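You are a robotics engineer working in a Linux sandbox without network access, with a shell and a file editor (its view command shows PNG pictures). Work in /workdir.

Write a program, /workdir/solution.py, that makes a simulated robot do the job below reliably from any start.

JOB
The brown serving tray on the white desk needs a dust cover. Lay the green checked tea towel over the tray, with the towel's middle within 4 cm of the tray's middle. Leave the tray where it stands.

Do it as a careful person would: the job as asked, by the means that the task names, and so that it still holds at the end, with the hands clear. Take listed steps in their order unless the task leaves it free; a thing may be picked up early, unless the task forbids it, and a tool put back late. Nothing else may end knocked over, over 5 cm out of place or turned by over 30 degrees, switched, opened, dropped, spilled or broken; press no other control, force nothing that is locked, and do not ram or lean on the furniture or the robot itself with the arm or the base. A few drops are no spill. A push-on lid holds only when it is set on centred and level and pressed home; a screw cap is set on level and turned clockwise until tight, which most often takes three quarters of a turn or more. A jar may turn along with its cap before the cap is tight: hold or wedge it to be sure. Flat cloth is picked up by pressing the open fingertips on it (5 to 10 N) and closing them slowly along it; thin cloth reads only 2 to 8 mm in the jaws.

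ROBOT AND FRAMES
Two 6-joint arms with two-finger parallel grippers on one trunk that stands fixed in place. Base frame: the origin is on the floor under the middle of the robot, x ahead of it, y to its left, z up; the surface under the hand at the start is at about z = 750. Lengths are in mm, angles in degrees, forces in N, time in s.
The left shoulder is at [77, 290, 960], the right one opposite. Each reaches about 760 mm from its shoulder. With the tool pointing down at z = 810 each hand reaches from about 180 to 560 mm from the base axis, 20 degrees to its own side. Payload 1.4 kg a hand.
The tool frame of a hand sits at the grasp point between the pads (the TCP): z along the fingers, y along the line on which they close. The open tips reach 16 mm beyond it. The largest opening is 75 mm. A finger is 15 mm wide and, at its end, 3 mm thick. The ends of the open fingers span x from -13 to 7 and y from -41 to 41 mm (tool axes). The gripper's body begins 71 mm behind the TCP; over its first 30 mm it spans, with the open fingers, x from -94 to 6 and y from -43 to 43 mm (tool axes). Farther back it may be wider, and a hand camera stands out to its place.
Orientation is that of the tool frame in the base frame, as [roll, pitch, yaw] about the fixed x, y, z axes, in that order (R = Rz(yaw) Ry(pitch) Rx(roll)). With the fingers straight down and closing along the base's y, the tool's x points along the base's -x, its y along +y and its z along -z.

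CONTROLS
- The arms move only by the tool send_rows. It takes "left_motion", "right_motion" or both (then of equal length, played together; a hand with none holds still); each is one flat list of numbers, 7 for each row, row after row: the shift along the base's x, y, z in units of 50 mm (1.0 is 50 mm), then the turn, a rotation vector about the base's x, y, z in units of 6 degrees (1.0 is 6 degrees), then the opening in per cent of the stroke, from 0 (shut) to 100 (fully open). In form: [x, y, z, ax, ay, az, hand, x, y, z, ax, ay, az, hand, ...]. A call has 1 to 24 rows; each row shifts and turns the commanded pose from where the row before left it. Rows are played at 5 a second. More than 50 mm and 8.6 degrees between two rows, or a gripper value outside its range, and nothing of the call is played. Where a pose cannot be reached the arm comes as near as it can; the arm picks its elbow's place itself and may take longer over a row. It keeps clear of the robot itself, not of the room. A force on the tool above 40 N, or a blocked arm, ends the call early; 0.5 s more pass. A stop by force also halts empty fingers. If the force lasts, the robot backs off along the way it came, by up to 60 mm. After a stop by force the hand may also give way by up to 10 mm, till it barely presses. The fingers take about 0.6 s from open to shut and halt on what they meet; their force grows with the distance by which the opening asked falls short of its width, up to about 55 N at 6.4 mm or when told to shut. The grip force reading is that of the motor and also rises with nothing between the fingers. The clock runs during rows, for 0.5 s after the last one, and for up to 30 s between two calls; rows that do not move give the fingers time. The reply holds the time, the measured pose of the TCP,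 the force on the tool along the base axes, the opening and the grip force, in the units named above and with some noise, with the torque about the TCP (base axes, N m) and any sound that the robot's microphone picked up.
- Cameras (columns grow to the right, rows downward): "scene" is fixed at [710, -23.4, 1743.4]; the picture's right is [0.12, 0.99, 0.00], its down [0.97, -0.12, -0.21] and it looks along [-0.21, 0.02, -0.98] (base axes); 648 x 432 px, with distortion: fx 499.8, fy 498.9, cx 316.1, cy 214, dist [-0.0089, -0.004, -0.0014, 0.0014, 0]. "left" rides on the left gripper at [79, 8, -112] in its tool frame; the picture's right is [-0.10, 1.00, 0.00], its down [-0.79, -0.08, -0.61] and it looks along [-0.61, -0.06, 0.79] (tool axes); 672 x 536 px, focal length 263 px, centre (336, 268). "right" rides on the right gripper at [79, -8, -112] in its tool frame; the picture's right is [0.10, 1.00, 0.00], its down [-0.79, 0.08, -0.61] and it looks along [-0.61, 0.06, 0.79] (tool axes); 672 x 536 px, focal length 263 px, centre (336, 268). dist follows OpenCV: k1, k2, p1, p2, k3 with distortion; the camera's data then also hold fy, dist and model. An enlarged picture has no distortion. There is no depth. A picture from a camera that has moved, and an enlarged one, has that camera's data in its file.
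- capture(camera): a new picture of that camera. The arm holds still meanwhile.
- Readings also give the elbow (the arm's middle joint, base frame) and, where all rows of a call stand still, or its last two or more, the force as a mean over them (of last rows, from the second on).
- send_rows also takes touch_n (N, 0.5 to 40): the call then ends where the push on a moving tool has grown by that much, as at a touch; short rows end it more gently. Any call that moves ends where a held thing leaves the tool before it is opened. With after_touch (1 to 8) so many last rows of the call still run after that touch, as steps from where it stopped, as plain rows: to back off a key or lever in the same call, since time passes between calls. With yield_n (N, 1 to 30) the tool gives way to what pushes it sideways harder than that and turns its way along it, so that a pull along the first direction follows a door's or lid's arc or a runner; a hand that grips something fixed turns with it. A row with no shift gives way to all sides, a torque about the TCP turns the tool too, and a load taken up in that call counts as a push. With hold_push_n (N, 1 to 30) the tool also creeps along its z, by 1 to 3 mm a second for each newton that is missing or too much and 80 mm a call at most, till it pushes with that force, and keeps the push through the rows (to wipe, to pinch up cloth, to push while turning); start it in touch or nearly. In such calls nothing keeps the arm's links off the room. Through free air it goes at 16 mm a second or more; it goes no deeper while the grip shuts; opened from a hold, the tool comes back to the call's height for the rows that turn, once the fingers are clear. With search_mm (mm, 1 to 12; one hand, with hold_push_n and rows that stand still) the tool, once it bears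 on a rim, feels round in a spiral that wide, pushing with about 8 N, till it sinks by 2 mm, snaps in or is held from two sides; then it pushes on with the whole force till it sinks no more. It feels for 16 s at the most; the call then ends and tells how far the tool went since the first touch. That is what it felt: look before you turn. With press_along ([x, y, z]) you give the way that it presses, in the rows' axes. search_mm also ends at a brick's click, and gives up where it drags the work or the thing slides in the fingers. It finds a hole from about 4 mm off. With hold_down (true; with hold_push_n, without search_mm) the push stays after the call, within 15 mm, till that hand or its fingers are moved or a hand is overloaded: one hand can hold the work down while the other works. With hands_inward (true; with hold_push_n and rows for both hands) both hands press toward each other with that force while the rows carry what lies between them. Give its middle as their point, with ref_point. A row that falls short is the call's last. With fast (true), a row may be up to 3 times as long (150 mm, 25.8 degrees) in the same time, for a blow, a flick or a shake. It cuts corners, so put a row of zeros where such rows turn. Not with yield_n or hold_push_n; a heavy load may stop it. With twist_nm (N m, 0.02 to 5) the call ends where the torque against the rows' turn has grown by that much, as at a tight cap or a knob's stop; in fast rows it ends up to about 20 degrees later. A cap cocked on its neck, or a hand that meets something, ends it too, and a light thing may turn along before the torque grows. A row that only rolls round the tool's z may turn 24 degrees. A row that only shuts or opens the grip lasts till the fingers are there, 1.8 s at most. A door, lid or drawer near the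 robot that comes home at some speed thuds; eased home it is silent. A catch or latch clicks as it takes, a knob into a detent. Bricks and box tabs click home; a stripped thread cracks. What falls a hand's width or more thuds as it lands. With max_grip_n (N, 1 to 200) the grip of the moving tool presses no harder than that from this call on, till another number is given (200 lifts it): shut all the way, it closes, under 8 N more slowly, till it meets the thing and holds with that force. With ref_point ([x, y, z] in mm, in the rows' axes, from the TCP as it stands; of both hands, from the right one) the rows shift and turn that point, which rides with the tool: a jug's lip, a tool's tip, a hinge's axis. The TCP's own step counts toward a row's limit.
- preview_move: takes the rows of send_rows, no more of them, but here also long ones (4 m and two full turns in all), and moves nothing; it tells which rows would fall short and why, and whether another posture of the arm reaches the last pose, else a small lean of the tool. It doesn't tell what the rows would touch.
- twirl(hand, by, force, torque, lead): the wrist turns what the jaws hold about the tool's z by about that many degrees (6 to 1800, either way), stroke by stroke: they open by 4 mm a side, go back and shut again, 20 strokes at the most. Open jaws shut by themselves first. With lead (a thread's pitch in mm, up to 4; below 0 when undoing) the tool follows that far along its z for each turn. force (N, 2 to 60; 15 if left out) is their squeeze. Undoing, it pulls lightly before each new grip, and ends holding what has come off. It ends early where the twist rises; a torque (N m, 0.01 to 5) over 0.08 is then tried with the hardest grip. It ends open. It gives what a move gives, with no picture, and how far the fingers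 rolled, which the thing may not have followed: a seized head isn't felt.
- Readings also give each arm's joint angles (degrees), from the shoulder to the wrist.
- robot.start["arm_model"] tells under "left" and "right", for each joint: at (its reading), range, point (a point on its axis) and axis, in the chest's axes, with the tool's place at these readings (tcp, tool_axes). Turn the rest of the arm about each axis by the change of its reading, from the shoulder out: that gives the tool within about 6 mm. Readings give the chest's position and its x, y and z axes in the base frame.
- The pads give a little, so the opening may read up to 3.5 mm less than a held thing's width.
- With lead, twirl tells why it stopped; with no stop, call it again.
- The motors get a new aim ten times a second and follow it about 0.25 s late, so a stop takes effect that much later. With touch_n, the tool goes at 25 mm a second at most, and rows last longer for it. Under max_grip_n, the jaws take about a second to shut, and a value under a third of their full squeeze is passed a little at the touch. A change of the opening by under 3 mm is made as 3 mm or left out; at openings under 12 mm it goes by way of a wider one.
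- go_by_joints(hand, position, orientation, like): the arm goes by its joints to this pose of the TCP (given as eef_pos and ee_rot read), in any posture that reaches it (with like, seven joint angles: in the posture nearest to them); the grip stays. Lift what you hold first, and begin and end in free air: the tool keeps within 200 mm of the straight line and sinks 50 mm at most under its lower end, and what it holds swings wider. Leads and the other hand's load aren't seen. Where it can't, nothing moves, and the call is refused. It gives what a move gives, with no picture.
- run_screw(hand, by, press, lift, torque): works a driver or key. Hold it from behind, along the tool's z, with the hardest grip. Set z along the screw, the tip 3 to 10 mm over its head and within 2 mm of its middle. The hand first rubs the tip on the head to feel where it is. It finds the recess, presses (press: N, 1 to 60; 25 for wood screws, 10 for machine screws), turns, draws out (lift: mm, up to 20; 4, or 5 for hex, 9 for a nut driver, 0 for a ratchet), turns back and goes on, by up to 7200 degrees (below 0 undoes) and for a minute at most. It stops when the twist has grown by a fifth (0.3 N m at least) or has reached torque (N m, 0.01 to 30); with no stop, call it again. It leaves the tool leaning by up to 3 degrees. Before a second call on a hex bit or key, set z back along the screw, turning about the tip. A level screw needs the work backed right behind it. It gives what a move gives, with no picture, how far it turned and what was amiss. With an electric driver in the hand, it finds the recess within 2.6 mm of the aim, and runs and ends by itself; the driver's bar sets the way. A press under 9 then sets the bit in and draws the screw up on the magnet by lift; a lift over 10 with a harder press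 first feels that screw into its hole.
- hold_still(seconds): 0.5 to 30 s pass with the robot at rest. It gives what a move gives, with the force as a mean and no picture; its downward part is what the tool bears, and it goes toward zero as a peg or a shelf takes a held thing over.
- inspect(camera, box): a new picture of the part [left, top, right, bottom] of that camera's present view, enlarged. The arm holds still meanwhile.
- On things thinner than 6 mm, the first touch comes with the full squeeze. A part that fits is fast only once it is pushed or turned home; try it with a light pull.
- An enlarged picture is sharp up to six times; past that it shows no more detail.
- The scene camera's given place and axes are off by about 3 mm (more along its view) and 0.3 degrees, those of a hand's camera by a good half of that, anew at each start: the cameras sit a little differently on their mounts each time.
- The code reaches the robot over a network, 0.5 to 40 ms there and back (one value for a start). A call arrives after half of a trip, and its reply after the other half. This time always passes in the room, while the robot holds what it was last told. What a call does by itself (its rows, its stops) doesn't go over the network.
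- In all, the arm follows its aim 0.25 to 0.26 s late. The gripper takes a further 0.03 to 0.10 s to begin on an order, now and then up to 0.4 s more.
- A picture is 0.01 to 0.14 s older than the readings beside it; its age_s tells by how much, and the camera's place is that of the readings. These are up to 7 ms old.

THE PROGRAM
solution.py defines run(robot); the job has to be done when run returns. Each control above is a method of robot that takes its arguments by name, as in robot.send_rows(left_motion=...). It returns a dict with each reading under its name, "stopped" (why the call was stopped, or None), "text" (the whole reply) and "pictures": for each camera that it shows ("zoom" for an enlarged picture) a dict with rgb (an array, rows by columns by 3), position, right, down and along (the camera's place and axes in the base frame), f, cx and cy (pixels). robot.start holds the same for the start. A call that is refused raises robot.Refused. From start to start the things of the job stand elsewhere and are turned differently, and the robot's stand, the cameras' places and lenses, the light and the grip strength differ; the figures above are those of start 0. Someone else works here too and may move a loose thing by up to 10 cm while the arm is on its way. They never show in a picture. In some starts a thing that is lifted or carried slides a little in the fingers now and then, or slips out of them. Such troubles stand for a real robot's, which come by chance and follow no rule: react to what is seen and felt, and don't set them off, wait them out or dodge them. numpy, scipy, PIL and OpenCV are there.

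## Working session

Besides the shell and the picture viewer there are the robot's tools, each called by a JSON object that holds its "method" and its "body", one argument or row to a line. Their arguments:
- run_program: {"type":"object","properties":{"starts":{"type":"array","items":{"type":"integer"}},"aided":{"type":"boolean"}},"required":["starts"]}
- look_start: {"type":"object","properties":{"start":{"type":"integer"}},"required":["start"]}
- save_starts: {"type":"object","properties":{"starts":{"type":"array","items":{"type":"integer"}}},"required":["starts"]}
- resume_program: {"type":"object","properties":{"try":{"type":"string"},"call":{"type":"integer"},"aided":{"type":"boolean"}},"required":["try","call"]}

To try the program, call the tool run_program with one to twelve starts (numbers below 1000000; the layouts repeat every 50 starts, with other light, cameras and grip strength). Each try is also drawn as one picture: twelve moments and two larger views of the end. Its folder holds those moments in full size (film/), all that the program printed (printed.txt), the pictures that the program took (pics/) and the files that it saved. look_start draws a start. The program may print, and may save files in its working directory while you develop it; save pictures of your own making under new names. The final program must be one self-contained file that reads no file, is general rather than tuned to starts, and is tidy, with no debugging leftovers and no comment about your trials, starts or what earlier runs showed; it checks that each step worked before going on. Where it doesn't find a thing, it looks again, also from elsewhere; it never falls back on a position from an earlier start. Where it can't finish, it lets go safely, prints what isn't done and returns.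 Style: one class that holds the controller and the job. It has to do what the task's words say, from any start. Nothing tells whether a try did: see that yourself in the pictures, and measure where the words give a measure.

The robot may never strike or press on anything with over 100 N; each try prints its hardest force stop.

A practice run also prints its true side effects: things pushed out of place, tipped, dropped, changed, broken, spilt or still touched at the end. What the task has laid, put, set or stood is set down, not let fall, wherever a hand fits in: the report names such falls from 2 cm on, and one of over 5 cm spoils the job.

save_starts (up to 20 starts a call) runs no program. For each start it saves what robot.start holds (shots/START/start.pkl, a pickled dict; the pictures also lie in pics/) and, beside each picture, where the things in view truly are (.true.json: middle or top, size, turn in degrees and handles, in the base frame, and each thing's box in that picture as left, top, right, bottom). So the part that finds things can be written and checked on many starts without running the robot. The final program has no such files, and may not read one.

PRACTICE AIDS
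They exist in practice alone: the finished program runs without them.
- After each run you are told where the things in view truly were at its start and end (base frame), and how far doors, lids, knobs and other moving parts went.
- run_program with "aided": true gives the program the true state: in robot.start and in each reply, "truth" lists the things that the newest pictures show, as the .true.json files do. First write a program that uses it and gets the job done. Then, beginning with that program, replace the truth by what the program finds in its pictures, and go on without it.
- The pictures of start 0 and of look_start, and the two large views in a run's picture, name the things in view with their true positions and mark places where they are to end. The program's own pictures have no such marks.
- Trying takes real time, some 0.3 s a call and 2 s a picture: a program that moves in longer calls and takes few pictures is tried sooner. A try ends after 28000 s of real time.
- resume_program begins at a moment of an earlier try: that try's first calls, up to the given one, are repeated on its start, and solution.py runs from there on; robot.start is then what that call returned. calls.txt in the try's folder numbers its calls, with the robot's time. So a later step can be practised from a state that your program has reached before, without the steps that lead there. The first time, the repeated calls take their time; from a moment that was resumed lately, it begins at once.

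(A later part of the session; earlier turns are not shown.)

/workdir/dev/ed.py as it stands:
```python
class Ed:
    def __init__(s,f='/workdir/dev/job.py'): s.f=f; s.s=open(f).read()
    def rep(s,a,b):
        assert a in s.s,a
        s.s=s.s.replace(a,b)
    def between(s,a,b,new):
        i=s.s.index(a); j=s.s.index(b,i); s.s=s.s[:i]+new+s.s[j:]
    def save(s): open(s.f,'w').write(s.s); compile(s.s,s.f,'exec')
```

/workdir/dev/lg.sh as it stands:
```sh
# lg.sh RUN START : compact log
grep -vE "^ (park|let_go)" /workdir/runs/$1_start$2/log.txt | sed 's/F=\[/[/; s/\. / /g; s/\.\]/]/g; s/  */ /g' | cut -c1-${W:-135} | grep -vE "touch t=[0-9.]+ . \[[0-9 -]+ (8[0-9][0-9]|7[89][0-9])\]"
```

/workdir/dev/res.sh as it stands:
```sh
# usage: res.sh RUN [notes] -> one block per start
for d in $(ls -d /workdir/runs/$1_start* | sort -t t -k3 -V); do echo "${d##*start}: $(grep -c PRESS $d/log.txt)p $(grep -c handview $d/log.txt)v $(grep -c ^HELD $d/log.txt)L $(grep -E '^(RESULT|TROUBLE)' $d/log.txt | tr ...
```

```bash
cd /workdir; cat dev/dbg.py; bash dev/res.sh 036; bash dev/lg.sh 036 324 | cut -c1-220 | head -150
```

```text
# ---- development logging
import sys, traceback
np.set_printoptions(suppress=True, precision=1, linewidth=200)
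_log = open('log.txt', 'w')
def log(*a): print(*a, file=_log, flush=True)
class Spy:
    def __init__(s, r): s.r = r; s.start = r.start; s.Refused = r.Refused; s.truth = {t['name']: t for t in r.start.get('truth', [])}
    def __getattr__(s, n):
        def f(**k):
            r = getattr(s.r, n)(**k)
            if n == 'send_rows':
                for l in r['text'].split('\n'):
                    if not l.startswith(('left_', 'right_', 'chest', 'clock', 'left joints', 'right joints', 'stops so')) and l.strip(): log('  NOTE', l[:200], r['left_joint angles'], r['right_joint angles'])
            if n == 'capture':
                for t in r.get('truth', []) or []:
                    s.truth[t['name']] = t
                    if t['name'] == 'tea towel': log('   towel', np.array(t['centre'], int).tolist(), np.array(t['own_corners'], int).tolist(), 'open', t['lies_open'])
            return r
        return f
class Dbg(TowelOverTray):
    def show(s, tag, h, goal=None):
        L = s.state; p, R = s.where(h)
        log(f"{tag} t={L['clock']} {h[0]} {p.round()} {'' if goal is None else 'err=%s' % (p-goal[0]).round()} F={np.round(L[h+'_wrist_force'])} w={L[h+'_width']} gf={L[h+'_finger_force']} tilt={lean(R):.0f} J7={L[h+'_joint angles'][6]:.0f}")
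    def move(s, *st, **k):
        r = super().move(*st, **k); f = sys._getframe(1)
        if f.f_code.co_name == 'go': f = f.f_back
        for h in st[-1]: s.show(' ' + f.f_code.co_name, h, st[-1][h])
        return r
    def send(s, rows, **k):
        r = super().send(rows, **k)
        if 'hold_push_n' in k:
            for h in rows: s.show('PRESS', h)
        return r
    def plan_lay(s, *a):
        p = super().plan_lay(*a); log('plan', round(p.score, 3), p.way, p.width, 'n', p.heading, p.start.round(), p.end.round(), 'run', round(norm(p.start - p.end)), 'tow', round(norm(p.middle - p.landing)), 'off', (p.middle - s.tray.place).round(), 'clutter', len(s.clutter) and (s.clutter.min(0), s.clutter.max(0))); s.last_plan = p; return p
    def locate_corner(s, g, *a):
        c = super().locate_corner(g, *a); t = s.robot.truth.get('tea towel')
        log('corner', c.place, round(c.inward), 'guess', g.place.round(), round(g.inward), '' if not t else 'off %d' % min(norm(np.array(t['own_corners'])[:, :2] - c.place, axis=1))); return c
    def fit_corner(s, g, within=45, z=DESK_Z + 2, seen=0.9):
        c = super().fit_corner(g, within, z, seen)
        if sys._getframe(1).f_code.co_name == 'corner_at_fingers':
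            L = sys._getframe(1).f_locals; h = L['hand']
            log('  handview', h, None if c is None else f"{c.place} {c.inward:.0f} guess {g.place} {g.inward:.0f} miss {(s.grip_spot(h, c)[0] - s.fingertips(h)[:2]).round(1)} z {z:.0f}")
        return c
    def tray_moved(s):
        r = super().tray_moved(); log('TRAYMOVED' if r else 'traystill', s.tray.place, s.tray.angle, s.fit_tray() is not None); return r
    def free_hands(s):
        log('TROUBLE', sys.exc_info()[1]); super().free_hands()
    def pinch(s, h):
        r = super().pinch(h); s.show('SHUT', h); return r
    def measure(s, p):
        m, c, o = super().measure(p); t = s.robot.truth; x = ''; e = m - s.tray.place
        if t:
            te = np.array(t['tea towel']['centre'][:2]) - t['tray']['top'][:2]; d = te - ((p.landing if s.holding else p.middle) - s.tray.place)
            x = f"true {te.round()} |{norm(te):.0f}| open {t['tea towel']['lies_open']} al/ac {(d@ray(p.heading))*p.way:.0f},{(d@ray(p.heading+90)):.0f}"
        if not t: x = f"aim {(p.landing if s.holding else p.middle) - s.tray.place}"
        log('HELD' if s.holding else 'RESULT', 'seen', e.round(), f"cov {c:.2f} spr {o:.2f}", x, f"{'SL'[int(p.width > 300)]}{p.way} n{p.heading} run{norm(p.end-p.start):.0f} tow{norm(p.middle-p.landing):.0f}"); return Result(m, c, o)
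def run(robot):
    try: globals().get("X", Dbg)(Spy(robot)).run()
    except Trouble as e: log('TROUBLE', e)
302: 6p 14v 1L seen [-11.  -4.] cov 1.00 spr 0.83 aim [0. 0.] L1 n35 run332 tow0;
304: 3p 4v 1L seen [-3. 22.] cov 1.00 spr 0.82 aim [ 0. 10.] L1 n0 run275 tow0;
305: 2p 3v 1L seen [4. 7.] cov 1.00 spr 0.89 aim [0. 0.] S-1 n25 run455 tow0;
310: 3p 5v 2L seen [ 2. 24.] cov 0.97 spr 0.89 aim [-1.2 -0.6] L1 n-10 run335 tow50;
316: 4p 9v 1L seen [4. 1.] cov 1.00 spr 0.90 aim [0. 0.] S-1 n5 run415 tow0;
320: 3p 5v 1L seen [ 7. 23.] cov 0.99 spr 0.84 aim [-1.1 -0.8] L1 n0 run320 tow50;
322: 4p 7v 1L seen [-3. -1.] cov 1.00 spr 0.81 aim [0. 0.] L1 n10 run335 tow0;
323: 5p 12v 1L seen [10.  0.] cov 1.00 spr 0.79 aim [-3.1 -2.2] L1 n0 run335 tow64;
324: 4p 7v 3L TROUBLE the towel slipped out of the fingers;seen [-4. 13.] cov 0.85 spr 0.59 aim [-0.3 -0.2] L1 n0 run335 tow86;TROUBLE the towel's middle is 14 mm from the tray's and 85% of the tray is covered;TROUBLE no two corners of the towel are within reach;TROUBLE no two corners of the towel are within reach;
  NOTE left: row 1 (row 1: the arm is stretched; short by 0.0 mm and 3.0 degrees) [45.2, 83.2, 0.0, 39.3, -22.7, 92.0, -20.9] [-18
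  NOTE left: row 5 (row 5: joint 4 at its end (1 is at the shoulder); short by 7.0 mm and 0.0 degrees) [-37.2, -10.4, 0.0, 93.3, 8
  NOTE right: row 5 (row 5: joint 4 at its end (1 is at the shoulder); short by 10.0 mm and 0.0 degrees) [-37.2, -10.4, 0.0, 93.3,
357: 3p 5v 1L seen [-17.  17.] cov 0.99 spr 0.86 aim [-20.7   6.4] L1 n-10 run335 tow205;
  NOTE left: row 1 (row 1: the arm is stretched; short by 0.0 mm and 3.0 degrees) [8.6, 82.0, 0.0, 40.1, -20.5, 88.5, 27.2] [15.6,
395: 5p 10v 1L seen [-13. -11.] cov 0.97 spr 0.84 aim [0. 0.] L1 n30 run305 tow0;
398: 3p 4v 1L seen [-1.  5.] cov 1.00 spr 0.86 aim [-6.5 -1.8] L1 n5 run335 tow75;
plan -1.41 -1 296.0 n 10 [ 538 -321] [ 439 -339] run 100 tow 99 off [-81 80] clutter (array([ 400., -660]), array([ 470., -590]))
plan 0.889 1 418.0 n 5 [ 295 -378] [ 629 -349] run 335 tow 133 off [2 2] clutter (array([ 400., -660]), array([ 470., -590]))
 touch t=9.9 l [349 332 768] err=[8 1 6] [ 1 -0 10] w=41.0 gf=0.1 tilt=21 J7=-37
 handview left [340 360] -46 guess [332.5 357.5] -46 miss [5 2] z 753
PRESS t=13.9 l [355 335 768] [-1 0 11] w=13.8 gf=0.4 tilt=22 J7=-37
SHUT t=15.5 l [357 336 769] [-2 -0 11] w=2.1 gf=53.8 tilt=23 J7=-37
 rise t=16.8 l [334 332 806] err=[-24 -5 -17] [-1 -1 -2] w=2.1 gf=54.2 tilt=19 J7=-37
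corner [335 75] 408 guess [345 62] 408 
 touch t=23.0 r [352 96 767] err=[1 3 5] [ 0 -0 3] w=41.0 gf=0.2 tilt=21 J7=6
 handview right [340 70] 408 guess [335 75] 408 miss [ 7.8 -3.3] z 752
 rise t=24.4 r [346 87 800] err=[ -6 -8 -22] [-1 -1 -3] w=41.0 gf=0.1 tilt=18 J7=6
 touch t=26.9 r [363 94 768] err=[4 4 6] [-5 -5 3] w=41.0 gf=0.1 tilt=21 J7=6
 handview right [335 72.5] 400 guess [340 70] 408 miss [-5.1 -2.2] z 753
PRESS t=31.8 r [371 106 766] [-2 -2 8] w=13.3 gf=0.1 tilt=26 J7=6
SHUT t=33.0 r [371 106 766] [ 0 -0 9] w=1.7 gf=54.1 tilt=27 J7=6
 rise t=34.3 r [356 87 782] err=[-15 -19 -38] [ 0 1 -2] w=1.7 gf=53.9 tilt=21 J7=6
 draw_near t=41.4 l [327 393 797] err=[ 1 -3 5] [-0 0 2] w=2.1 gf=53.9 tilt=1 J7=0
 draw_near t=41.4 r [344 160 803] err=[-3 3 11] [-6 -7 -0] w=1.7 gf=54.1 tilt=21 J7=1
 make_room t=48.8 r [343 82 812] err=[ -1 -4 -11] [ 3 4 -3] w=1.7 gf=53.7 tilt=46 J7=-0
corner [620 132.5] 506 guess [606 125] 498 
 touch t=54.5 l [592 150 770] err=[ 6 -3 8] [ 8 -1 4] w=41.1 gf=0.0 tilt=21 J7=-17
 handview left [627.5 130 ] 506 guess [620 132.5] 506 miss [ 6.9 -1.1] z 755
 rise t=56.0 l [584 153 802] err=[ -9 3 -24] [-2 2 -1] w=41.1 gf=0.0 tilt=19 J7=-17
 touch t=58.4 l [598 150 771] err=[ 6 -2 8] [12 -4 3] w=41.1 gf=0.1 tilt=23 J7=-17
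 handview left [630 130] 506 guess [627.5 130 ] 506 miss [ 2.9 -0.5] z 756
PRESS t=66.5 l [602 144 768] [-4 1 10] w=13.7 gf=0.4 tilt=27 J7=-16
SHUT t=72.0 l [604 143 769] [-2 -0 10] w=1.7 gf=1.4 tilt=28 J7=-16
 rise t=73.4 l [577 153 772] err=[-27 10 -52] [ 6 -2 -2] w=1.6 gf=0.2 tilt=21 J7=-16
 hang t=77.5 l [ 441 211 1060] err=[1 1 6] [ 1 -0 -1] w=0.0 gf=41.6 tilt=39 J7=48
 hang t=77.5 r [ 438 -113 1055] err=[-2 -3 1] [-3 -2 -2] w=1.7 gf=54.1 tilt=39 J7=-74
TROUBLE the towel slipped out of the fingers
 trail t=98.1 r [ 431 -239 807] err=[1 1 7] [-2 -0 1] w=1.7 gf=53.9 tilt=15 J7=-73
plan 0.306 1 296.0 n 0 [ 229 -290] [ 614 -290] run 385 tow 215 off [15 46] clutter (array([ 400., -660]), array([ 470., -590]))
plan -1.441 -1 296.0 n 10 [ 548 -309] [ 449 -327] run 100 tow 113 off [-83 82] clutter (array([ 400., -660]), array([ 470., -590]))
plan 0.889 1 418.0 n 5 [ 294 -378] [ 628 -349] run 335 tow 133 off [2 2] clutter (array([ 400., -660]), array([ 470., -590]))
plan 0.716 -1 418.0 n 30 [ 711 -299] [ 512 -414] run 230 tow 97 off [-19 2] clutter (array([ 400., -660]), array([ 470., -590]))
plan 0.889 1 418.0 n 5 [ 294 -378] [ 628 -349] run 335 tow 133 off [2 2] clutter (array([ 400., -660]), array([ 470., -590]))
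plan 0.716 -1 418.0 n 30 [ 711 -299] [ 512 -414] run 230 tow 97 off [-19 2] clutter (array([ 400., -660]), array([ 470., -590]))
 touch t=107.7 l [386 106 769] err=[ 3 -3 6] [0 0 5] w=41.0 gf=0.0 tilt=21 J7=-25
 handview left [375 122.5] -54 guess [370 130] -54 miss [ 6.5 -7.8] z 754
 rise t=109.2 l [377 111 806] err=[ -9 5 -18] [ 1 1 -3] w=41.0 gf=0.0 tilt=19 J7=-25
 touch t=111.7 l [396 96 770] err=[ 7 -5 8] [-0 1 6] w=41.0 gf=0.3 tilt=22 J7=-25
 handview left [390 127.5] -74 guess [375 122.5] -54 miss [-2.8 2 ] z 755
PRESS t=115.7 l [397 91 769] [-1 1 11] w=14.2 gf=0.2 tilt=23 J7=-25
SHUT t=121.3 l [398 90 770] [-1 0 11] w=2.9 gf=15.7 tilt=24 J7=-24
 rise t=122.6 l [384 101 799] err=[-14 10 -26] [ 1 -0 -2] w=2.5 gf=14.1 tilt=20 J7=-25
 hang t=126.0 l [ 440 125 1060] err=[-0 -1 6] [-5 2 -3] w=2.5 gf=13.3 tilt=41 J7=-36
 hang t=126.0 r [ 438 -195 1050] err=[-2 -1 -4] [-4 -2 -3] w=1.7 gf=53.7 tilt=39 J7=-60
traystill [ 612.5 -467.5] -92.0 True
plan 0.889 1 418.0 n 5 [ 294 -378] [ 627 -349] run 335 tow 133 off [2 2] clutter (array([ 400., -660]), array([ 470., -590]))
 carry t=131.7 l [ 284 -216 1056] err=[4 3 2] [-3 6 -4] w=2.5 gf=14.1 tilt=46 J7=6
 carry t=131.7 r [ 307 -533 1052] err=[-1 5 -2] [-1 2 -2] w=1.7 gf=53.7 tilt=40 J7=-71
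 carry t=132.4 l [ 280 -219 1048] err=[ 1 -1 -6] [ 2 -3 2] w=2.5 gf=13.8 tilt=45 J7=7
 carry t=132.4 r [ 308 -538 1054] err=[ 0 -0 -0] [-2 3 -2] w=1.7 gf=53.4 tilt=40 J7=-72
traystill [ 612.5 -467.5] -92.0 True
 put_down t=143.3 l [ 610 -193 818] err=[-4 -3 8] [-8 8 2] w=2.5 gf=13.5 tilt=74 J7=-17
 put_down t=143.3 r [ 642 -511 818] err=[ 0 -3 8] [-10 2 0] w=1.6 gf=54.5 tilt=29 J7=-76
 put_down t=144.0 l [ 614 -192 818] err=[ 1 -3 8] [-9 7 4] w=2.5 gf=13.5 tilt=75 J7=-18
 put_down t=144.0 r [ 644 -510 815] err=[ 3 -2 5] [ 1 -0 1] w=1.6 gf=53.5 tilt=29 J7=-76
HELD seen [-38 88] cov 0.53 spr 0.55 aim [-84.3 103 ] L1 n5 run335 tow133
 put_down t=151.2 l [ 283 -213 1032] err=[ 4 6 -22] [-0 -0 -1] w=2.5 gf=13.4 tilt=44 J7=7
 put_down t=151.2 r [ 307 -535 1040] err=[ -0 2 -14] [ 1 -0 -1] w=1.6 gf=53.8 tilt=38 J7=-73
plan 0.904 1 418.0 n 0 [ 277 -356] [ 612 -356] run 335 tow 111 off [-1 -1] clutter (array([ 400., -660]), array([ 470., -590]))
 carry t=153.2 l [ 277 -197 1051] err=[ 0 -2 -3] [ 6 -11 5] w=2.5 gf=13.8 tilt=42 J7=2
 carry t=153.2 r [ 280 -517 1060] err=[ 3 -1 6] [ 2 -1 2] w=1.6 gf=54.3 tilt=41 J7=-71
 carry t=153.9 l [ 276 -195 1058] err=[-1 0 4] [ 3 -6 3] w=2.5 gf=13.9 tilt=43 J7=2
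 carry t=153.9 r [ 277 -515 1054] err=[-0 1 -0] [ 1 -1 1] w=1.6 gf=54.2 tilt=40 J7=-70
traystill [ 612.5 -467.5] -92.0 True
 put_down t=164.8 l [ 607 -196 824] err=[-5 -1 14] [-9 8 4] w=2.5 gf=13.8 tilt=77 J7=-22
 put_down t=164.8 r [ 609 -517 815] err=[-3 -1 5] [-13 3 0] w=1.6 gf=54.0 tilt=22 J7=-75
 put_down t=165.5 l [ 614 -199 820] err=[ 2 -4 10] [-14 12 6] w=2.5 gf=13.4 tilt=78 J7=-22
 put_down t=165.5 r [ 613 -516 810] err=[ 1 -1 -0] [-12 4 -1] w=1.6 gf=53.6 tilt=22 J7=-76
HELD seen [-38 80] cov 0.53 spr 0.54 aim [-65 90] L1 n0 run335 tow111
 put_down t=172.5 l [ 281 -190 1030] err=[ 4 5 -24] [ 2 -4 0] w=2.5 gf=13.8 tilt=40 J7=1
 put_down t=172.5 r [ 276 -513 1042] err=[ -1 3 -12] [-3 1 -4] w=1.6 gf=53.4 tilt=38 J7=-72
plan 0.92 1 418.0 n 0 [ 270 -367] [ 605 -367] run 335 tow 86 off [-0 -0] clutter (array([ 400., -660]), array([ 470., -590]))
 carry t=174.6 l [ 270 -205 1065] err=[-0 2 11] [-3 10 -6] w=2.5 gf=13.6 tilt=43 J7=2
 carry t=174.6 r [ 270 -524 1055] err=[-1 3 1] [-2 2 -2] w=1.6 gf=54.0 tilt=40 J7=-70
 carry t=175.3 l [ 271 -207 1056] err=[ 0 -0 2] [ 2 -6 4] w=2.5 gf=13.6 tilt=42 J7=3
 carry t=175.3 r [ 269 -527 1055] err=[-1 1 1] [-2 3 -3] w=1.6 gf=54.0 tilt=40 J7=-71
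traystill [ 612.5 -467.5] -92.0 True
 put_down t=186.3 l [ 602 -217 826] err=[ -3 -10 16] [ 3 -3 2] w=2.3 gf=13.7 tilt=79 J7=-21
 put_down t=186.3 r [ 607 -533 821] err=[ 1 -6 11] [-5 1 0] w=1.6 gf=53.7 tilt=24 J7=-76
 put_down t=187.0 l [ 604 -216 826] err=[-1 -9 16] [-8 3 8] w=2.3 gf=13.5 tilt=80 J7=-21
 put_down t=187.0 r [ 607 -528 812] err=[ 1 -0 2] [-14 4 1] w=1.6 gf=53.8 tilt=22 J7=-76
HELD seen [-86 80] cov 0.37 spr 0.55 aim [-50 70] L1 n0 run335 tow86
 NOTE left hand out of reach, approached as far as the arm can: row 1 (row 1: the arm is stretched; short by 0.0 mm and 3.0 degrees) [4
 tow t=196.8 r [ 619 -541 827] err=[-0 4 -8] [12 -3 0] w=1.6 gf=53.9 tilt=25 J7=-76
 tow t=199.1 r [ 666 -612 838] err=[-1 2 4] [-10 4 1] w=1.6 gf=54.3 tilt=45 J7=-77
 tow t=200.2 r [ 670 -615 817] err=[ 3 -1 7] [ 3 -1 0] w=1.6 gf=53.8 tilt=47 J7=-77
RESULT seen [-4 13] cov 0.85 spr 0.59 aim [-0.3 -0.2] L1 n0 run335 tow86
TROUBLE the towel's middle is 14 mm from the tray's and 85% of the tray is covered
 NOTE left hand out of reach, approached as far as the arm can: row 5 (row 5: joint 4 at its end (1 is at the shoulder); short by 7.0 m
 NOTE right hand out of reach, approached as far as the arm can: row 5 (row 5: joint 4 at its end (1 is at the shoulder); short by 10.0
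TROUBLE no two corners of the towel are within reach
 NOTE left hand out of reach, approached as far as the arm can: row 5 (row 5: joint 4 at its end (1 is at the shoulder); short by 4.0 m
 NOTE right hand out of reach, approached as far as the arm can: row 5 (row 5: joint 4 at its end (1 is at the shoulder); short by 3.0 
TROUBLE no two corners of the towel are within reach
 NOTE left hand out of reach, approached as far as the arm can: row 5 (row 5: joint 4 at its end (1 is at the shoulder); short by 5.0 m
 NOTE right hand out of reach, approached as far as the arm can: row 5 (row 5: joint 4 at its end (1 is at the shoulder); short by 4.0 
```

```bash
cd /workdir; ls runs/036_start324 runs/036_start324/film; cat dev/fin.py; python3 dev/fin.py 036 4
```

```text
runs/036_start324:
calls.txt
film
film.png
log.txt
pics
printed.txt
solution.py

runs/036_start324/film:
00_0s.png
01_14s.png
02_40s.png
03_55s.png
04_78s.png
05_98s.png
06_121s.png
07_143s.png
08_156s.png
09_175s.png
10_199s.png
11_226s.png
# final scene pictures of a run, cropped round the tray: fin.py RUN cols [index]
import sys,glob,json,cv2,numpy as np,re
sys.path.insert(0,'/workdir/dev'); from geo import truth
run=sys.argv[1]; cols=int(sys.argv[2]); idx=[int(i) for i in sys.argv[3].split(',')] if len(sys.argv)>3 else [-1]
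ims=[]; W=1600//cols
for d in sorted(glob.glob(f'/workdir/runs/{run}_start*'),key=lambda s:int(s.split('start')[1])):
  n=int(d.split('start')[1]); T=np.array(truth(n%50)['tray']['top'][:2])
  for i in idx:
    f=sorted(glob.glob(d+'/pics/*scene.png'))[i]; j=json.load(open(f[:-3]+'json')); im=cv2.imread(f)
    g=np.linspace(-290,290,W); X,Y=np.meshgrid(T[0]-g,T[1]-g,indexing='ij'); P=np.dstack([X,Y,np.full(X.shape,765.)])-j['position']
    dep=P@np.array(j['along']); u=j['cx']+j['f']*(P@np.array(j['right']))/dep; v=j['cy']+j.get('fy',j['f'])*(P@np.array(j['down']))/dep
    o=cv2.remap(im,u.astype('f4'),v.astype('f4'),cv2.INTER_CUBIC); o=cv2.convertScaleAbs(o,alpha=190/max(np.percentile(o,90),1))
    cv2.putText(o,str(n),(4,18),0,.6,(0,0,255),2); cv2.drawMarker(o,(W//2,W//2),(0,0,255),0,10); ims.append(o)
while len(ims)%cols: ims.append(np.zeros_like(ims[0]))
cv2.imwrite('/workdir/pics/m.png',np.vstack([np.hstack(ims[i:i+cols]) for i in range(0,len(ims),cols)]))
```

View /workdir/pics/m.png

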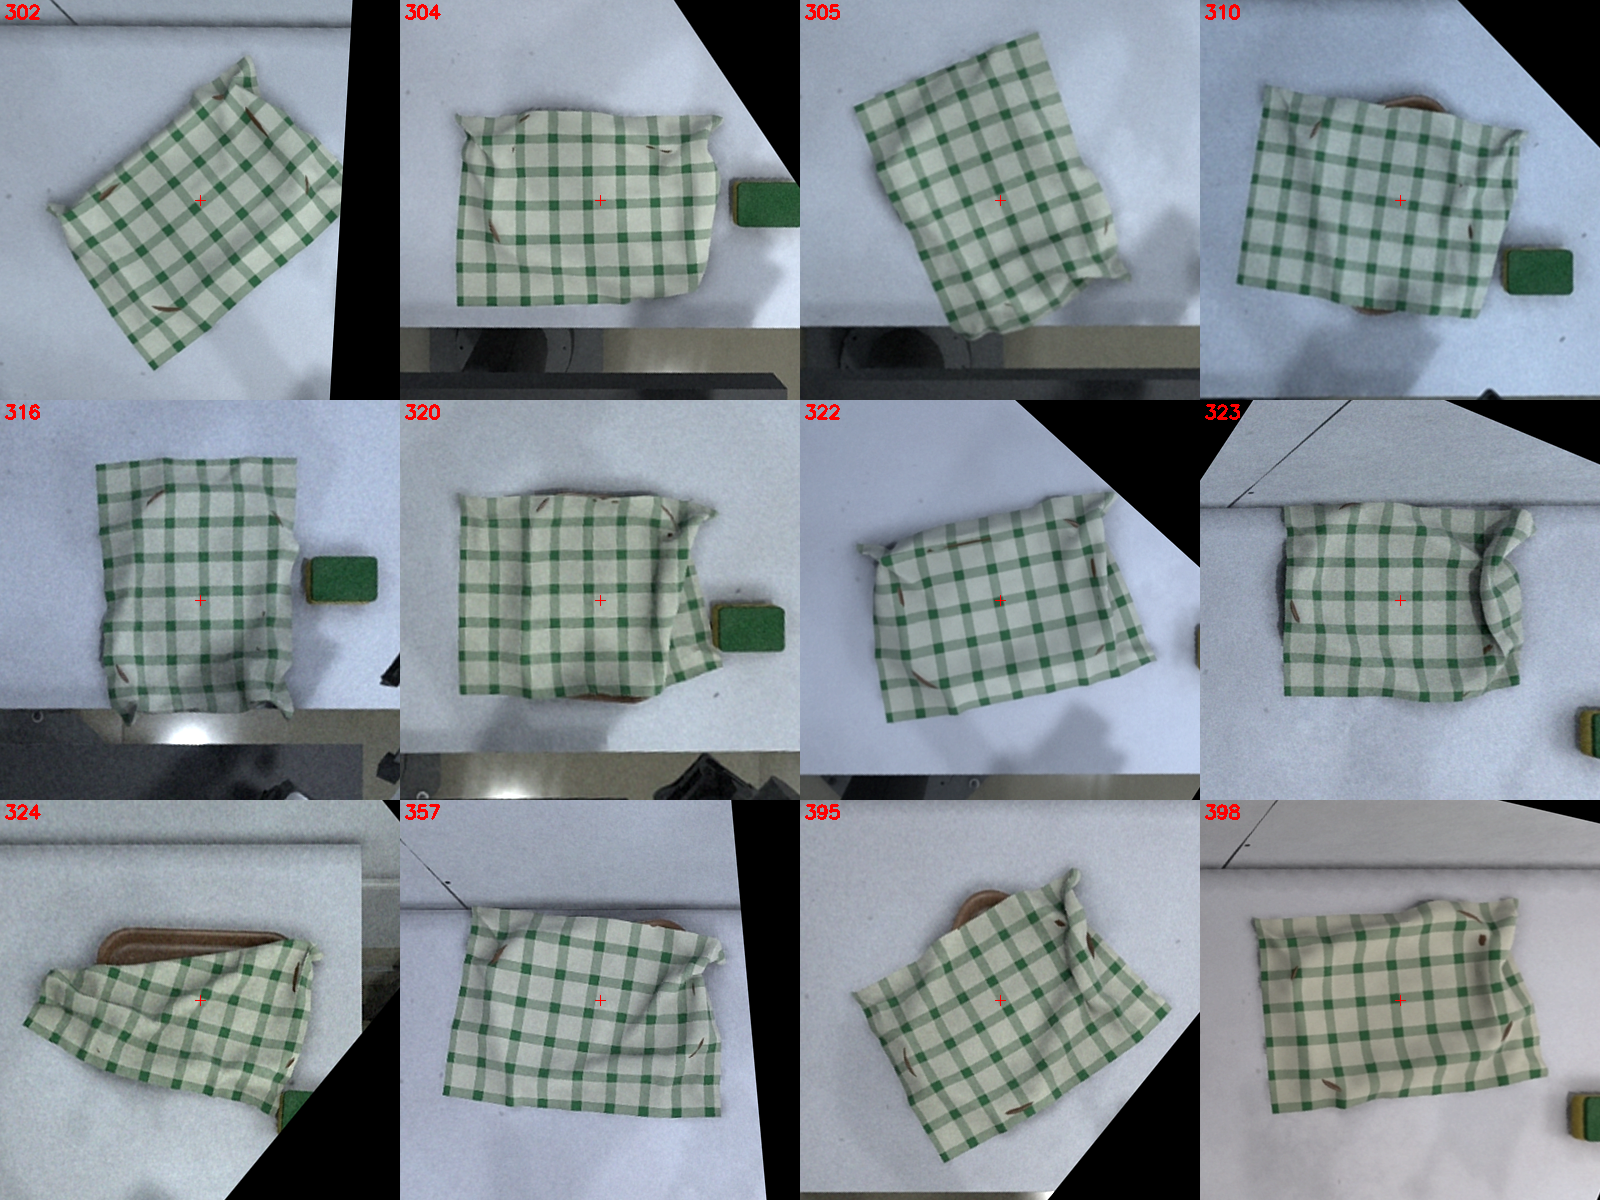

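```bash
cd /workdir; cat runs/036_start324/calls.txt | cut -c1-200 | sed -n 28,50p; grep -h -E "SHUT" runs/03[456]_start*/log.txt | awk '{print $9,$10,$11,$12}' | grep -o -E "w=[0-9.]+ gf=[0-9.]+" | awk -F'[= ]' '{ if ($2>1.0) {n++; if ($4<45) {b++; print}}} END {print n,b}'
```

```text
28 47.2 s send_rows
29 48.8 s send_rows
30 48.8 s capture
31 52.0 s send_rows
32 53.4 s send_rows
33 54.5 s send_rows
34 54.5 s capture
35 56.0 s send_rows
36 56.9 s send_rows
37 58.4 s send_rows
38 58.5 s capture
39 66.5 s send_rows
40 72.0 s send_rows
41 73.4 s send_rows
42 77.5 s send_rows
43 79.1 s send_rows
44 80.6 s send_rows
45 82.8 s send_rows
46 84.7 s send_rows
47 90.0 s send_rows
48 95.4 s send_rows
49 98.1 s send_rows
50 98.1 s capture
w=3.5 gf=11.7
w=1.8 gf=1.0
w=2.3 gf=20.3
w=1.7 gf=1.4
w=2.9 gf=15.7
w=6.1 gf=10.3
36 6
```

```bash
cd /workdir; ls dev; for r in 033 034 035 036; do echo $r; grep -c max_grip runs/${r}_start*/solution.py | head -1; done; grep -E -B1 -A1 "SHUT" runs/036_start*/log.txt | grep -E -B1 -A1 "SHUT.*gf=([0-9]|[0-3][0-9])\.[0-9] " | cut -c1-150
```

```text
base.py
base2.py
chroma.py
core.py
dbg.py
e1.py
e10.py
e2.py
e3.py
e4.py
e5.py
e6.py
e7.py
e8.py
e9.py
ed.py
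fin.py
geo.py
hv.py
job.py
job_edgepinch.py
job_v1.py
job_v2.py
job_v3.py
job_v3b.py
job_v4.py
job_v5.py
job_v6.py
lg.sh
mont.py
o.py
p1.py
p2.py
p3.py
p4.py
p5.py
plan0.py
reg.py
rep.py
res.sh
t_edge.py
t_h2.py
t_hand.py
t_hands.py
t_plan.py
t_reach.py
t_see.py
tab.py
wall.py
x1.py
x2.py
x3.py
033
0
034
2
035
2
036
runs/036_start302/solution.py:1
runs/036_start302/log.txt-PRESS t=33.9 r [331.  96. 765.]  F=[ 1. -1.  9.] w=13.2 gf=0.4 tilt=25 J7=11
runs/036_start302/log.txt:SHUT t=39.4 r [332.  96. 765.]  F=[-3. -4.  9.] w=0.0 gf=27.5 tilt=25 J7=11
runs/036_start302/log.txt-  handview right [307.5  77.5] 416 guess [305.  65.] 412 miss [-8.5  6. ] z 750
--
runs/036_start302/log.txt-PRESS t=89.2 l [586. 119. 769.]  F=[ 3. -1. 10.] w=13.4 gf=0.1 tilt=24 J7=-22
runs/036_start302/log.txt:SHUT t=94.7 l [586. 118. 769.]  F=[-4.  2.  8.] w=0.0 gf=19.4 tilt=24 J7=-22
runs/036_start302/log.txt-  handview left [622.5 117.5] 510 guess [607.5 107.5] 506 miss [ 6.5 17.2] z 754
--
runs/036_start302/log.txt-PRESS t=112.7 l [600. 141. 769.]  F=[ 3. -1.  8.] w=13.7 gf=0.1 tilt=25 J7=-20
runs/036_start302/log.txt:SHUT t=118.2 l [601. 141. 769.]  F=[-2.  0.  9.] w=0.0 gf=16.2 tilt=26 J7=-20
runs/036_start302/log.txt-  handview left [620.  102.5] 506 guess [622.5 112.5] 506 miss [-10.  -17.8] z 753
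--
runs/036_start310/log.txt-PRESS t=27.8 r [306.  70. 772.]  F=[ 0.  0. 11.] w=13.6 gf=0.2 tilt=24 J7=8
runs/036_start310/log.txt:SHUT t=33.3 r [307.  71. 772.]  F=[ 0. -0. 10.] w=3.5 gf=11.7 tilt=24 J7=8
runs/036_start310/log.txt- rise t=34.7 r [296.  56. 796.] err=[-10. -15. -31.] F=[ 1.  1. -3.] w=2.9 gf=8.4 tilt=20 J7=8
--
runs/036_start316/log.txt-PRESS t=33.7 r [309.  75. 773.]  F=[-0.  1. 10.] w=13.8 gf=0.1 tilt=24 J7=11
runs/036_start316/log.txt:SHUT t=39.2 r [309.  76. 773.]  F=[-2. -2.  9.] w=1.8 gf=1.0 tilt=25 J7=11
runs/036_start316/log.txt- rise t=41.0 r [297.  55. 795.] err=[-12. -22. -33.] F=[ 1.  2. -2.] w=0.0 gf=42.3 tilt=20 J7=11
--
runs/036_start322/log.txt-PRESS t=29.1 r [358.  54. 771.]  F=[-0.  1. 10.] w=14.6 gf=0.0 tilt=23 J7=1
runs/036_start322/log.txt:SHUT t=34.7 r [358.  55. 770.]  F=[-1. -2.  9.] w=0.0 gf=0.1 tilt=24 J7=1
runs/036_start322/log.txt-  handview right [345.   27.5] 400 guess [327.5  35. ] 396 miss [10.3 -9.1] z 755
--
runs/036_start323/log.txt-PRESS t=62.2 r [367. 155. 763.]  F=[1. 2. 9.] w=13.5 gf=0.3 tilt=27 J7=14
runs/036_start323/log.txt:SHUT t=67.8 r [368. 155. 763.]  F=[0. 1. 8.] w=2.3 gf=20.3 tilt=27 J7=14
runs/036_start323/log.txt- rise t=69.1 r [354. 141. 778.] err=[-14. -14. -41.] F=[ 5.  8. -3.] w=2.3 gf=19.5 tilt=23 J7=14
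--
runs/036_start324/log.txt-PRESS t=66.5 l [602. 144. 768.]  F=[-4.  1. 10.] w=13.7 gf=0.4 tilt=27 J7=-16
runs/036_start324/log.txt:SHUT t=72.0 l [604. 143. 769.]  F=[-2. -0. 10.] w=1.7 gf=1.4 tilt=28 J7=-16
runs/036_start324/log.txt- rise t=73.4 l [577. 153. 772.] err=[-27.  10. -52.] F=[ 6. -2. -2.] w=1.6 gf=0.2 tilt=21 J7=-16
--
runs/036_start324/log.txt-PRESS t=115.7 l [397.  91. 769.]  F=[-1.  1. 11.] w=14.2 gf=0.2 tilt=23 J7=-25
runs/036_start324/log.txt:SHUT t=121.3 l [398.  90. 770.]  F=[-1.  0. 11.] w=2.9 gf=15.7 tilt=24 J7=-24
runs/036_start324/log.txt- rise t=122.6 l [384. 101. 799.] err=[-14.  10. -26.] F=[ 1. -0. -2.] w=2.5 gf=14.1 tilt=20 J7=-25
--
runs/036_start395/log.txt-PRESS t=31.1 r [426.  97. 766.]  F=[3. 4. 7.] w=12.8 gf=0.1 tilt=25 J7=1
runs/036_start395/log.txt:SHUT t=36.6 r [426.  97. 766.]  F=[-2. -2.  7.] w=0.0 gf=0.9 tilt=26 J7=1
runs/036_start395/log.txt-  handview right [395.   82.5] 408 guess [397.5  67.5] 412 miss [-12.3   6.8] z 751
--
runs/036_start395/log.txt-PRESS t=64.4 r [414. 112. 766.]  F=[-0.  1. 10.] w=15.1 gf=0.4 tilt=28 J7=3
runs/036_start395/log.txt:SHUT t=69.9 r [414. 112. 766.]  F=[0. 1. 9.] w=6.1 gf=10.3 tilt=28 J7=3
runs/036_start395/log.txt- rise t=71.2 r [398.  92. 775.] err=[-16. -20. -46.] F=[ 4.  5. -2.] w=6.1 gf=9.4 tilt=23 J7=3
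--
runs/036_start395/log.txt-PRESS t=96.1 l [543.  95. 767.]  F=[ 1. -0. 10.] w=13.3 gf=0.8 tilt=24 J7=-14
runs/036_start395/log.txt:SHUT t=97.2 l [544.  95. 767.]  F=[ 1. -0.  9.] w=0.0 gf=38.4 tilt=24 J7=-14
runs/036_start395/log.txt-  handview left [585.  85.] 502 guess [570.   77.5] 502 miss [14.  11.5] z 751
```

```bash
cd /workdir; tail -n 40 dev/p3.py dev/p4.py | cut -c1-200; for r in 028 029 030 031 032 033 034 035 036; do echo -n "$r: "; cat runs/${r}_start*/log.txt 2>/dev/null | awk '/^PRESS/{split($2,a,"=");t=a[2]} /^SHUT/{split($2,a,"="); n++; if (a[2]-t>3) s++} END{print n, s}'; done
```

```text
==> dev/p3.py <==
import sys; sys.path.insert(0,'dev')
from ed import Ed
e=Ed()
e.rep("PINCH_OPENING = 50","PINCH_OPENING = 40")
e.rep("list(np.linspace(PINCH_OPENING - 5, 20, 9))","list(range(PINCH_OPENING - 5, 19, -5))")
e.rep("self.holding.get(hand, 38)","self.holding.get(hand, 33)")
e.rep("HELD_WIDTH = 0.9    # jaws that read less than this are empty","HELD_WIDTH, EMPTY_WIDTH = 1.1, 0.35  # what the jaws read at least in a good pinch, and at most when empty")
e.rep('''_width"] > HELD_WIDTH for hand in self.holding''','''_width"] > EMPTY_WIDTH for hand in self.holding''')
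e.save()

==> dev/p4.py <==
e.rep("def within_reach(self, hand, places, z):\n        reach = radius(hand, places)\n        return (reach > 170) & (reach < carry_reach(z)) &",
      "def within_reach(self, hand, places, farthest):\n        reach = radius(hand, places)\n        return (reach > 170) & (reach < farthest) &")
e.rep("np.where(runs < 100, RELEASE_Z, hang_height(length)))","carry_reach(np.where(runs < 100, RELEASE_Z, hang_height(length))))")
e.rep("* diagonal, RELEASE_Z)","* diagonal, FULL_REACH)")
e.rep("PINCH_REACH, ARM_GAP = 585.0, 175.0","PINCH_REACH, FULL_REACH, ARM_GAP = 585.0, 755.0, 175.0")
e.rep("drift=(0.0, -6.0)","drift=(0.0, 0.0)")
e.rep("np.array([way * (length / 2 - 50), 0]) - drift","np.array([way * (length / 2 - LEAD), 7]) - drift")
e.rep("short = np.maximum(length - 50 - run, 0)","short = np.maximum(length - LEAD - run, 0)")
e.rep("plan.score - 0.0002 * beyond","plan.score - 0.0001 * beyond")
e.rep("        self.opening[hand] = PINCH_OPENING\n","")
e.rep("def aim(self, hand, corner, margin, cant):","def aim(self, hand, corner, cant):")
e.rep("self.grip_spot(hand, corner, margin)","self.grip_spot(hand, corner, self.opening[hand])")
e.between("        openings = [PINCH_OPENING] * 3","        self.send({hand: [[0] * 6 + [opening]","        openings = [self.opening[hand]] * 2 + list(range(self.opening[hand], 24, -5))\n")
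e.rep("self.send({hand: [0] * 6 + [20]})","self.send({hand: [0] * 6 + [25]})")
e.rep("with more margin and a more level hand at each new attempt","with a wider and more level hand at each new attempt")
e.rep('''        for attempt in range(5):
            seen = self.aim(hand, corner, MARGIN + 3 * attempt, cant)''','''        for attempt, opening in enumerate((PINCH_OPENING, 60, 70, 70, 80, 80)):
            self.opening[hand] = opening
            seen = self.aim(hand, corner, cant)''')
e.rep('''                        self.holding[hand] = (STROKE * PINCH_OPENING / 200 - offset @ ray(seen.inward)) / math.sqrt(2)
''','''                        depth = (STROKE * opening / 200 - offset @ ray(seen.inward)) / math.sqrt(2)
                        self.holding[hand] = Grip(depth, max(self.state[hand + "_finger_force"], 45))
''')
e.rep('''        self.take(OTHER[hand], self.locate_corner(near, OTHER[hand]))
        spot = self.grip_spot(hand, far)[0]
''','''        found = self.locate_corner(near, OTHER[hand])
        self.take(OTHER[hand], found)
        far = Corner(far.place + found.place - near.place, far.inward)
        spot = self.grip_spot(hand, far)[0]
''')
e.rep("(drag - lift / 6, 0)","(drag - lift / 3, 0)")
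e.rep('''        score -= 3 * np.maximum(radius(hand, places) - PINCH_REACH, 0)
''','''        score -= 3 * np.maximum(radius(hand, places) - PINCH_REACH, 0)
        score -= 3 * np.maximum(self.front + 90 - places[:, 0], 0)
''')
e.rep("drift = np.array([0.0, -6.0])","drift = np.zeros(2)")
e.rep("((16, 0.7), (22, 0.62), (math.inf, 0))","((17, 0.74), (22, 0.66), (math.inf, 0))")
e.rep("error < norm(plan.middle - self.tray.place) / 2 + tolerance","error < math.hypot(norm(plan.middle - self.tray.place), tolerance)")
e.rep("drift += [(middle - plan.landing) @ ray","drift += [0.8 * (middle - plan.landing) @ ray")
e.save()
028: 41 12
029: 40 14
030: 43 8
031:  
032: 39 21
033:  
034:  
035:  
036: 45 11
```

```bash
cd /workdir; for r in 028 030 032; do echo "$r: "; grep -A12 "def pinch" $(ls -d runs/${r}_start*|head -1)/solution.py | sed -n 3,10p | cut -c1-170; cat runs/${r}_start*/log.txt 2>/dev/null | awk '/^PRESS/{split($2,a,"=");t=a[2]; match($0,/w=[0-9.]+/); w0=substr($0,RSTART+2,RLENGTH-2)} /^SHUT/{split($2,a,"="); match($0,/w=[0-9.]+ gf=[0-9.]+/); printf "(%s %.1fs %s) ", w0, a[2]-t, substr($0,RSTART,RLENGTH)} END{print ""}' | sed 's/w=//g; s/gf=//g'; done; ls runs | grep -E "^03[345]"; for d in runs/03[345]*; do echo $d; tail -n 12 $d/log.txt | cut -c1-160; done
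```

```text
028: 
        way = np.array([*(-0.4 * ray(bearing(hand, self.where(hand)[0]))), -1])
        openings = [PINCH_OPENING] * 3 + list(np.linspace(PINCH_OPENING - 5, 20, 9))
        self.send({hand: [[0] * 6 + [opening] for opening in openings]},
                  hold_push_n=7, press_along=(way / norm(way)).tolist())
        self.opening[hand] = 0
        self.send({hand: [0] * 7})
        if self.state[hand + "_finger_force"] < 25:
            self.send({hand: [0] * 6 + [20]})
(15.2 1.2s 2.3 59.9) (12.5 8.0s 2.3 59.9) (13.2 0.9s 2.0 60.3) (12.9 12.3s 2.3 58.3) (15.6 1.3s 2.3 58.2) (14.1 0.9s 2.3 58.1) (14.5 1.1s 2.2 54.1) (13.3 1.2s 2.2 54.0) (13.3 12.2s 1.9 53.7) (13.1 0.9s 2.3 58.0) (14.0 7.5s 2.0 57.8) (12.6 1.0s 2.1 57.6) (14.4 0.9s 1.6 54.1) (13.9 0.9s 1.6 53.7) (13.7 1.2s 0.0 42.1) (14.2 1.1s 2.1 53.6) (14.7 7.5s 2.3 53.0) (13.1 8.1s 1.8 53.2) (12.9 7.3s 0.0 40.8) (14.3 1.1s 2.1 53.5) (13.4 8.0s 2.2 51.3) (12.9 12.0s 2.2 51.8) (13.2 0.9s 2.2 51.9) (12.5 1.1s 1.6 53.9) (16.0 1.1s 2.2 54.6) (14.1 0.9s 0.6 53.5) (15.4 1.2s 1.9 54.2) (13.9 1.2s 2.0 55.1) (13.3 1.1s 2.0 55.2) (13.6 1.0s 1.4 55.6) (13.8 1.2s 2.3 58.4) (13.6 7.5s 2.1 59.1) (13.6 1.1s 1.8 59.3) (13.8 0.9s 2.0 50.0) (13.8 1.2s 2.5 49.9) (13.4 7.7s 0.0 38.9) (14.6 1.5s 0.0 38.8) (14.3 1.1s 2.0 50.5) (13.8 1.1s 2.2 50.8) (13.5 7.5s 2.2 50.5) (13.8 1.1s 2.2 50.4) 
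030: 
        way = np.array([*(-0.4 * ray(bearing(hand, self.where(hand)[0]))), -1])
        openings = [PINCH_OPENING] * 3 + list(range(PINCH_OPENING - 5, 19, -5))
        self.send({hand: [[0] * 6 + [opening] for opening in openings]},
                  hold_push_n=7, press_along=(way / norm(way)).tolist())
        self.opening[hand] = 0
        self.send({hand: [0] * 7})
        if self.state[hand + "_finger_force"] < 25:
            self.send({hand: [0] * 6 + [20]})
(12.9 1.1s 2.0 59.9) (13.2 1.2s 1.7 60.4) (14.9 1.2s 1.7 59.9) (14.1 0.9s 2.3 58.3) (14.1 8.0s 1.5 57.8) (13.7 1.1s 1.9 58.1) (14.5 1.1s 1.9 54.4) (14.5 1.1s 1.6 54.7) (14.1 0.9s 1.8 54.1) (13.3 7.5s 2.0 58.1) (13.1 0.9s 1.6 58.0) (13.3 1.1s 2.0 58.0) (14.5 1.1s 1.6 53.8) (14.8 1.2s 1.1 51.1) (14.1 1.1s 1.5 53.7) (12.9 1.1s 2.1 52.5) (13.6 12.0s 1.2 0.1) (13.8 1.1s 0.0 41.0) (14.0 1.1s 1.6 53.3) (12.9 7.5s 0.0 36.0) (14.0 1.1s 1.6 52.8) (12.9 7.9s 1.7 52.2) (14.0 0.9s 1.7 51.9) (12.9 1.1s 2.0 52.2) (15.0 0.9s 0.0 40.7) (13.4 0.9s 1.9 53.9) (13.1 1.0s 1.6 54.5) (15.3 0.9s 1.7 55.1) (13.9 0.9s 1.4 54.5) (13.6 1.1s 0.0 42.7) (13.9 12.2s 1.7 55.0) (14.0 1.1s 1.8 58.4) (13.6 1.1s 1.6 58.8) (13.8 1.1s 2.1 59.0) (14.3 0.9s 2.0 49.7) (14.0 1.1s 0.0 39.1) (14.2 1.1s 1.7 49.9) (13.9 7.8s 0.0 38.6) (13.7 7.4s 0.0 30.3) (13.9 1.2s 1.6 50.4) (13.5 1.1s 1.9 60.0) (13.5 1.1s 1.6 60.4) (14.0 1.1s 1.6 59.8) 
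032: 
        way = np.array([*(-0.4 * ray(bearing(hand, self.where(hand)[0]))), -1])
        openings = [self.opening[hand]] * 2 + list(range(self.opening[hand], 24, -5))
        self.send({hand: [[0] * 6 + [opening] for opening in openings]},
                  hold_push_n=7, press_along=(way / norm(way)).tolist())
        self.opening[hand] = 0
        self.send({hand: [0] * 7})
        if self.state[hand + "_finger_force"] < 25:
            self.send({hand: [0] * 6 + [25]})
(17.6 7.4s 2.0 55.0) (17.2 12.1s 2.3 19.6) (17.9 0.9s 0.0 42.6) (18.7 0.9s 0.0 42.8) (17.9 5.5s 1.6 28.0) (17.3 1.3s 2.2 50.9) (18.5 12.0s 2.3 21.0) (17.6 0.9s 2.0 30.2) (17.7 12.4s 2.5 20.8) (17.1 7.4s 1.9 49.2) (18.6 0.9s 0.0 38.6) (18.0 1.1s 1.6 29.6) (16.3 7.4s 1.8 54.0) (17.2 1.2s 2.1 53.6) (16.8 1.1s 1.6 32.0) (17.7 0.9s 2.1 60.2) (17.2 12.0s 2.4 20.9) (16.9 16.6s 0.0 1.0) (16.5 7.4s 0.0 45.7) (19.1 12.0s 1.9 16.3) (16.8 12.4s 2.4 22.4) (17.0 11.9s 2.4 20.5) (17.5 1.1s 1.9 54.4) (18.4 12.0s 2.3 23.9) (16.6 16.5s 2.5 11.2) (18.7 11.9s 2.4 22.2) (16.3 1.2s 2.4 36.7) (17.8 0.9s 2.4 38.4) (17.1 1.1s 2.1 42.0) (17.8 12.0s 2.4 15.5) (17.3 16.6s 2.6 14.6) (17.3 1.1s 2.2 56.2) (17.8 1.1s 2.4 36.7) (18.5 7.3s 2.2 53.4) (18.2 16.5s 2.5 15.5) (18.5 0.9s 2.0 52.9) (17.2 0.9s 2.3 37.9) (17.8 1.1s 0.0 38.4) (17.2 7.8s 2.1 31.9) 
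033_start345
034_start307
035_start307
runs/033_start345
runs/034_start307
runs/035_start307tail: cannot open 'runs/033_start345/log.txt' for reading: No such file or directory
tail: cannot open 'runs/034_start307/log.txt' for reading: No such file or directory
tail: cannot open 'runs/035_start307/log.txt' for reading: No such file or directory
```

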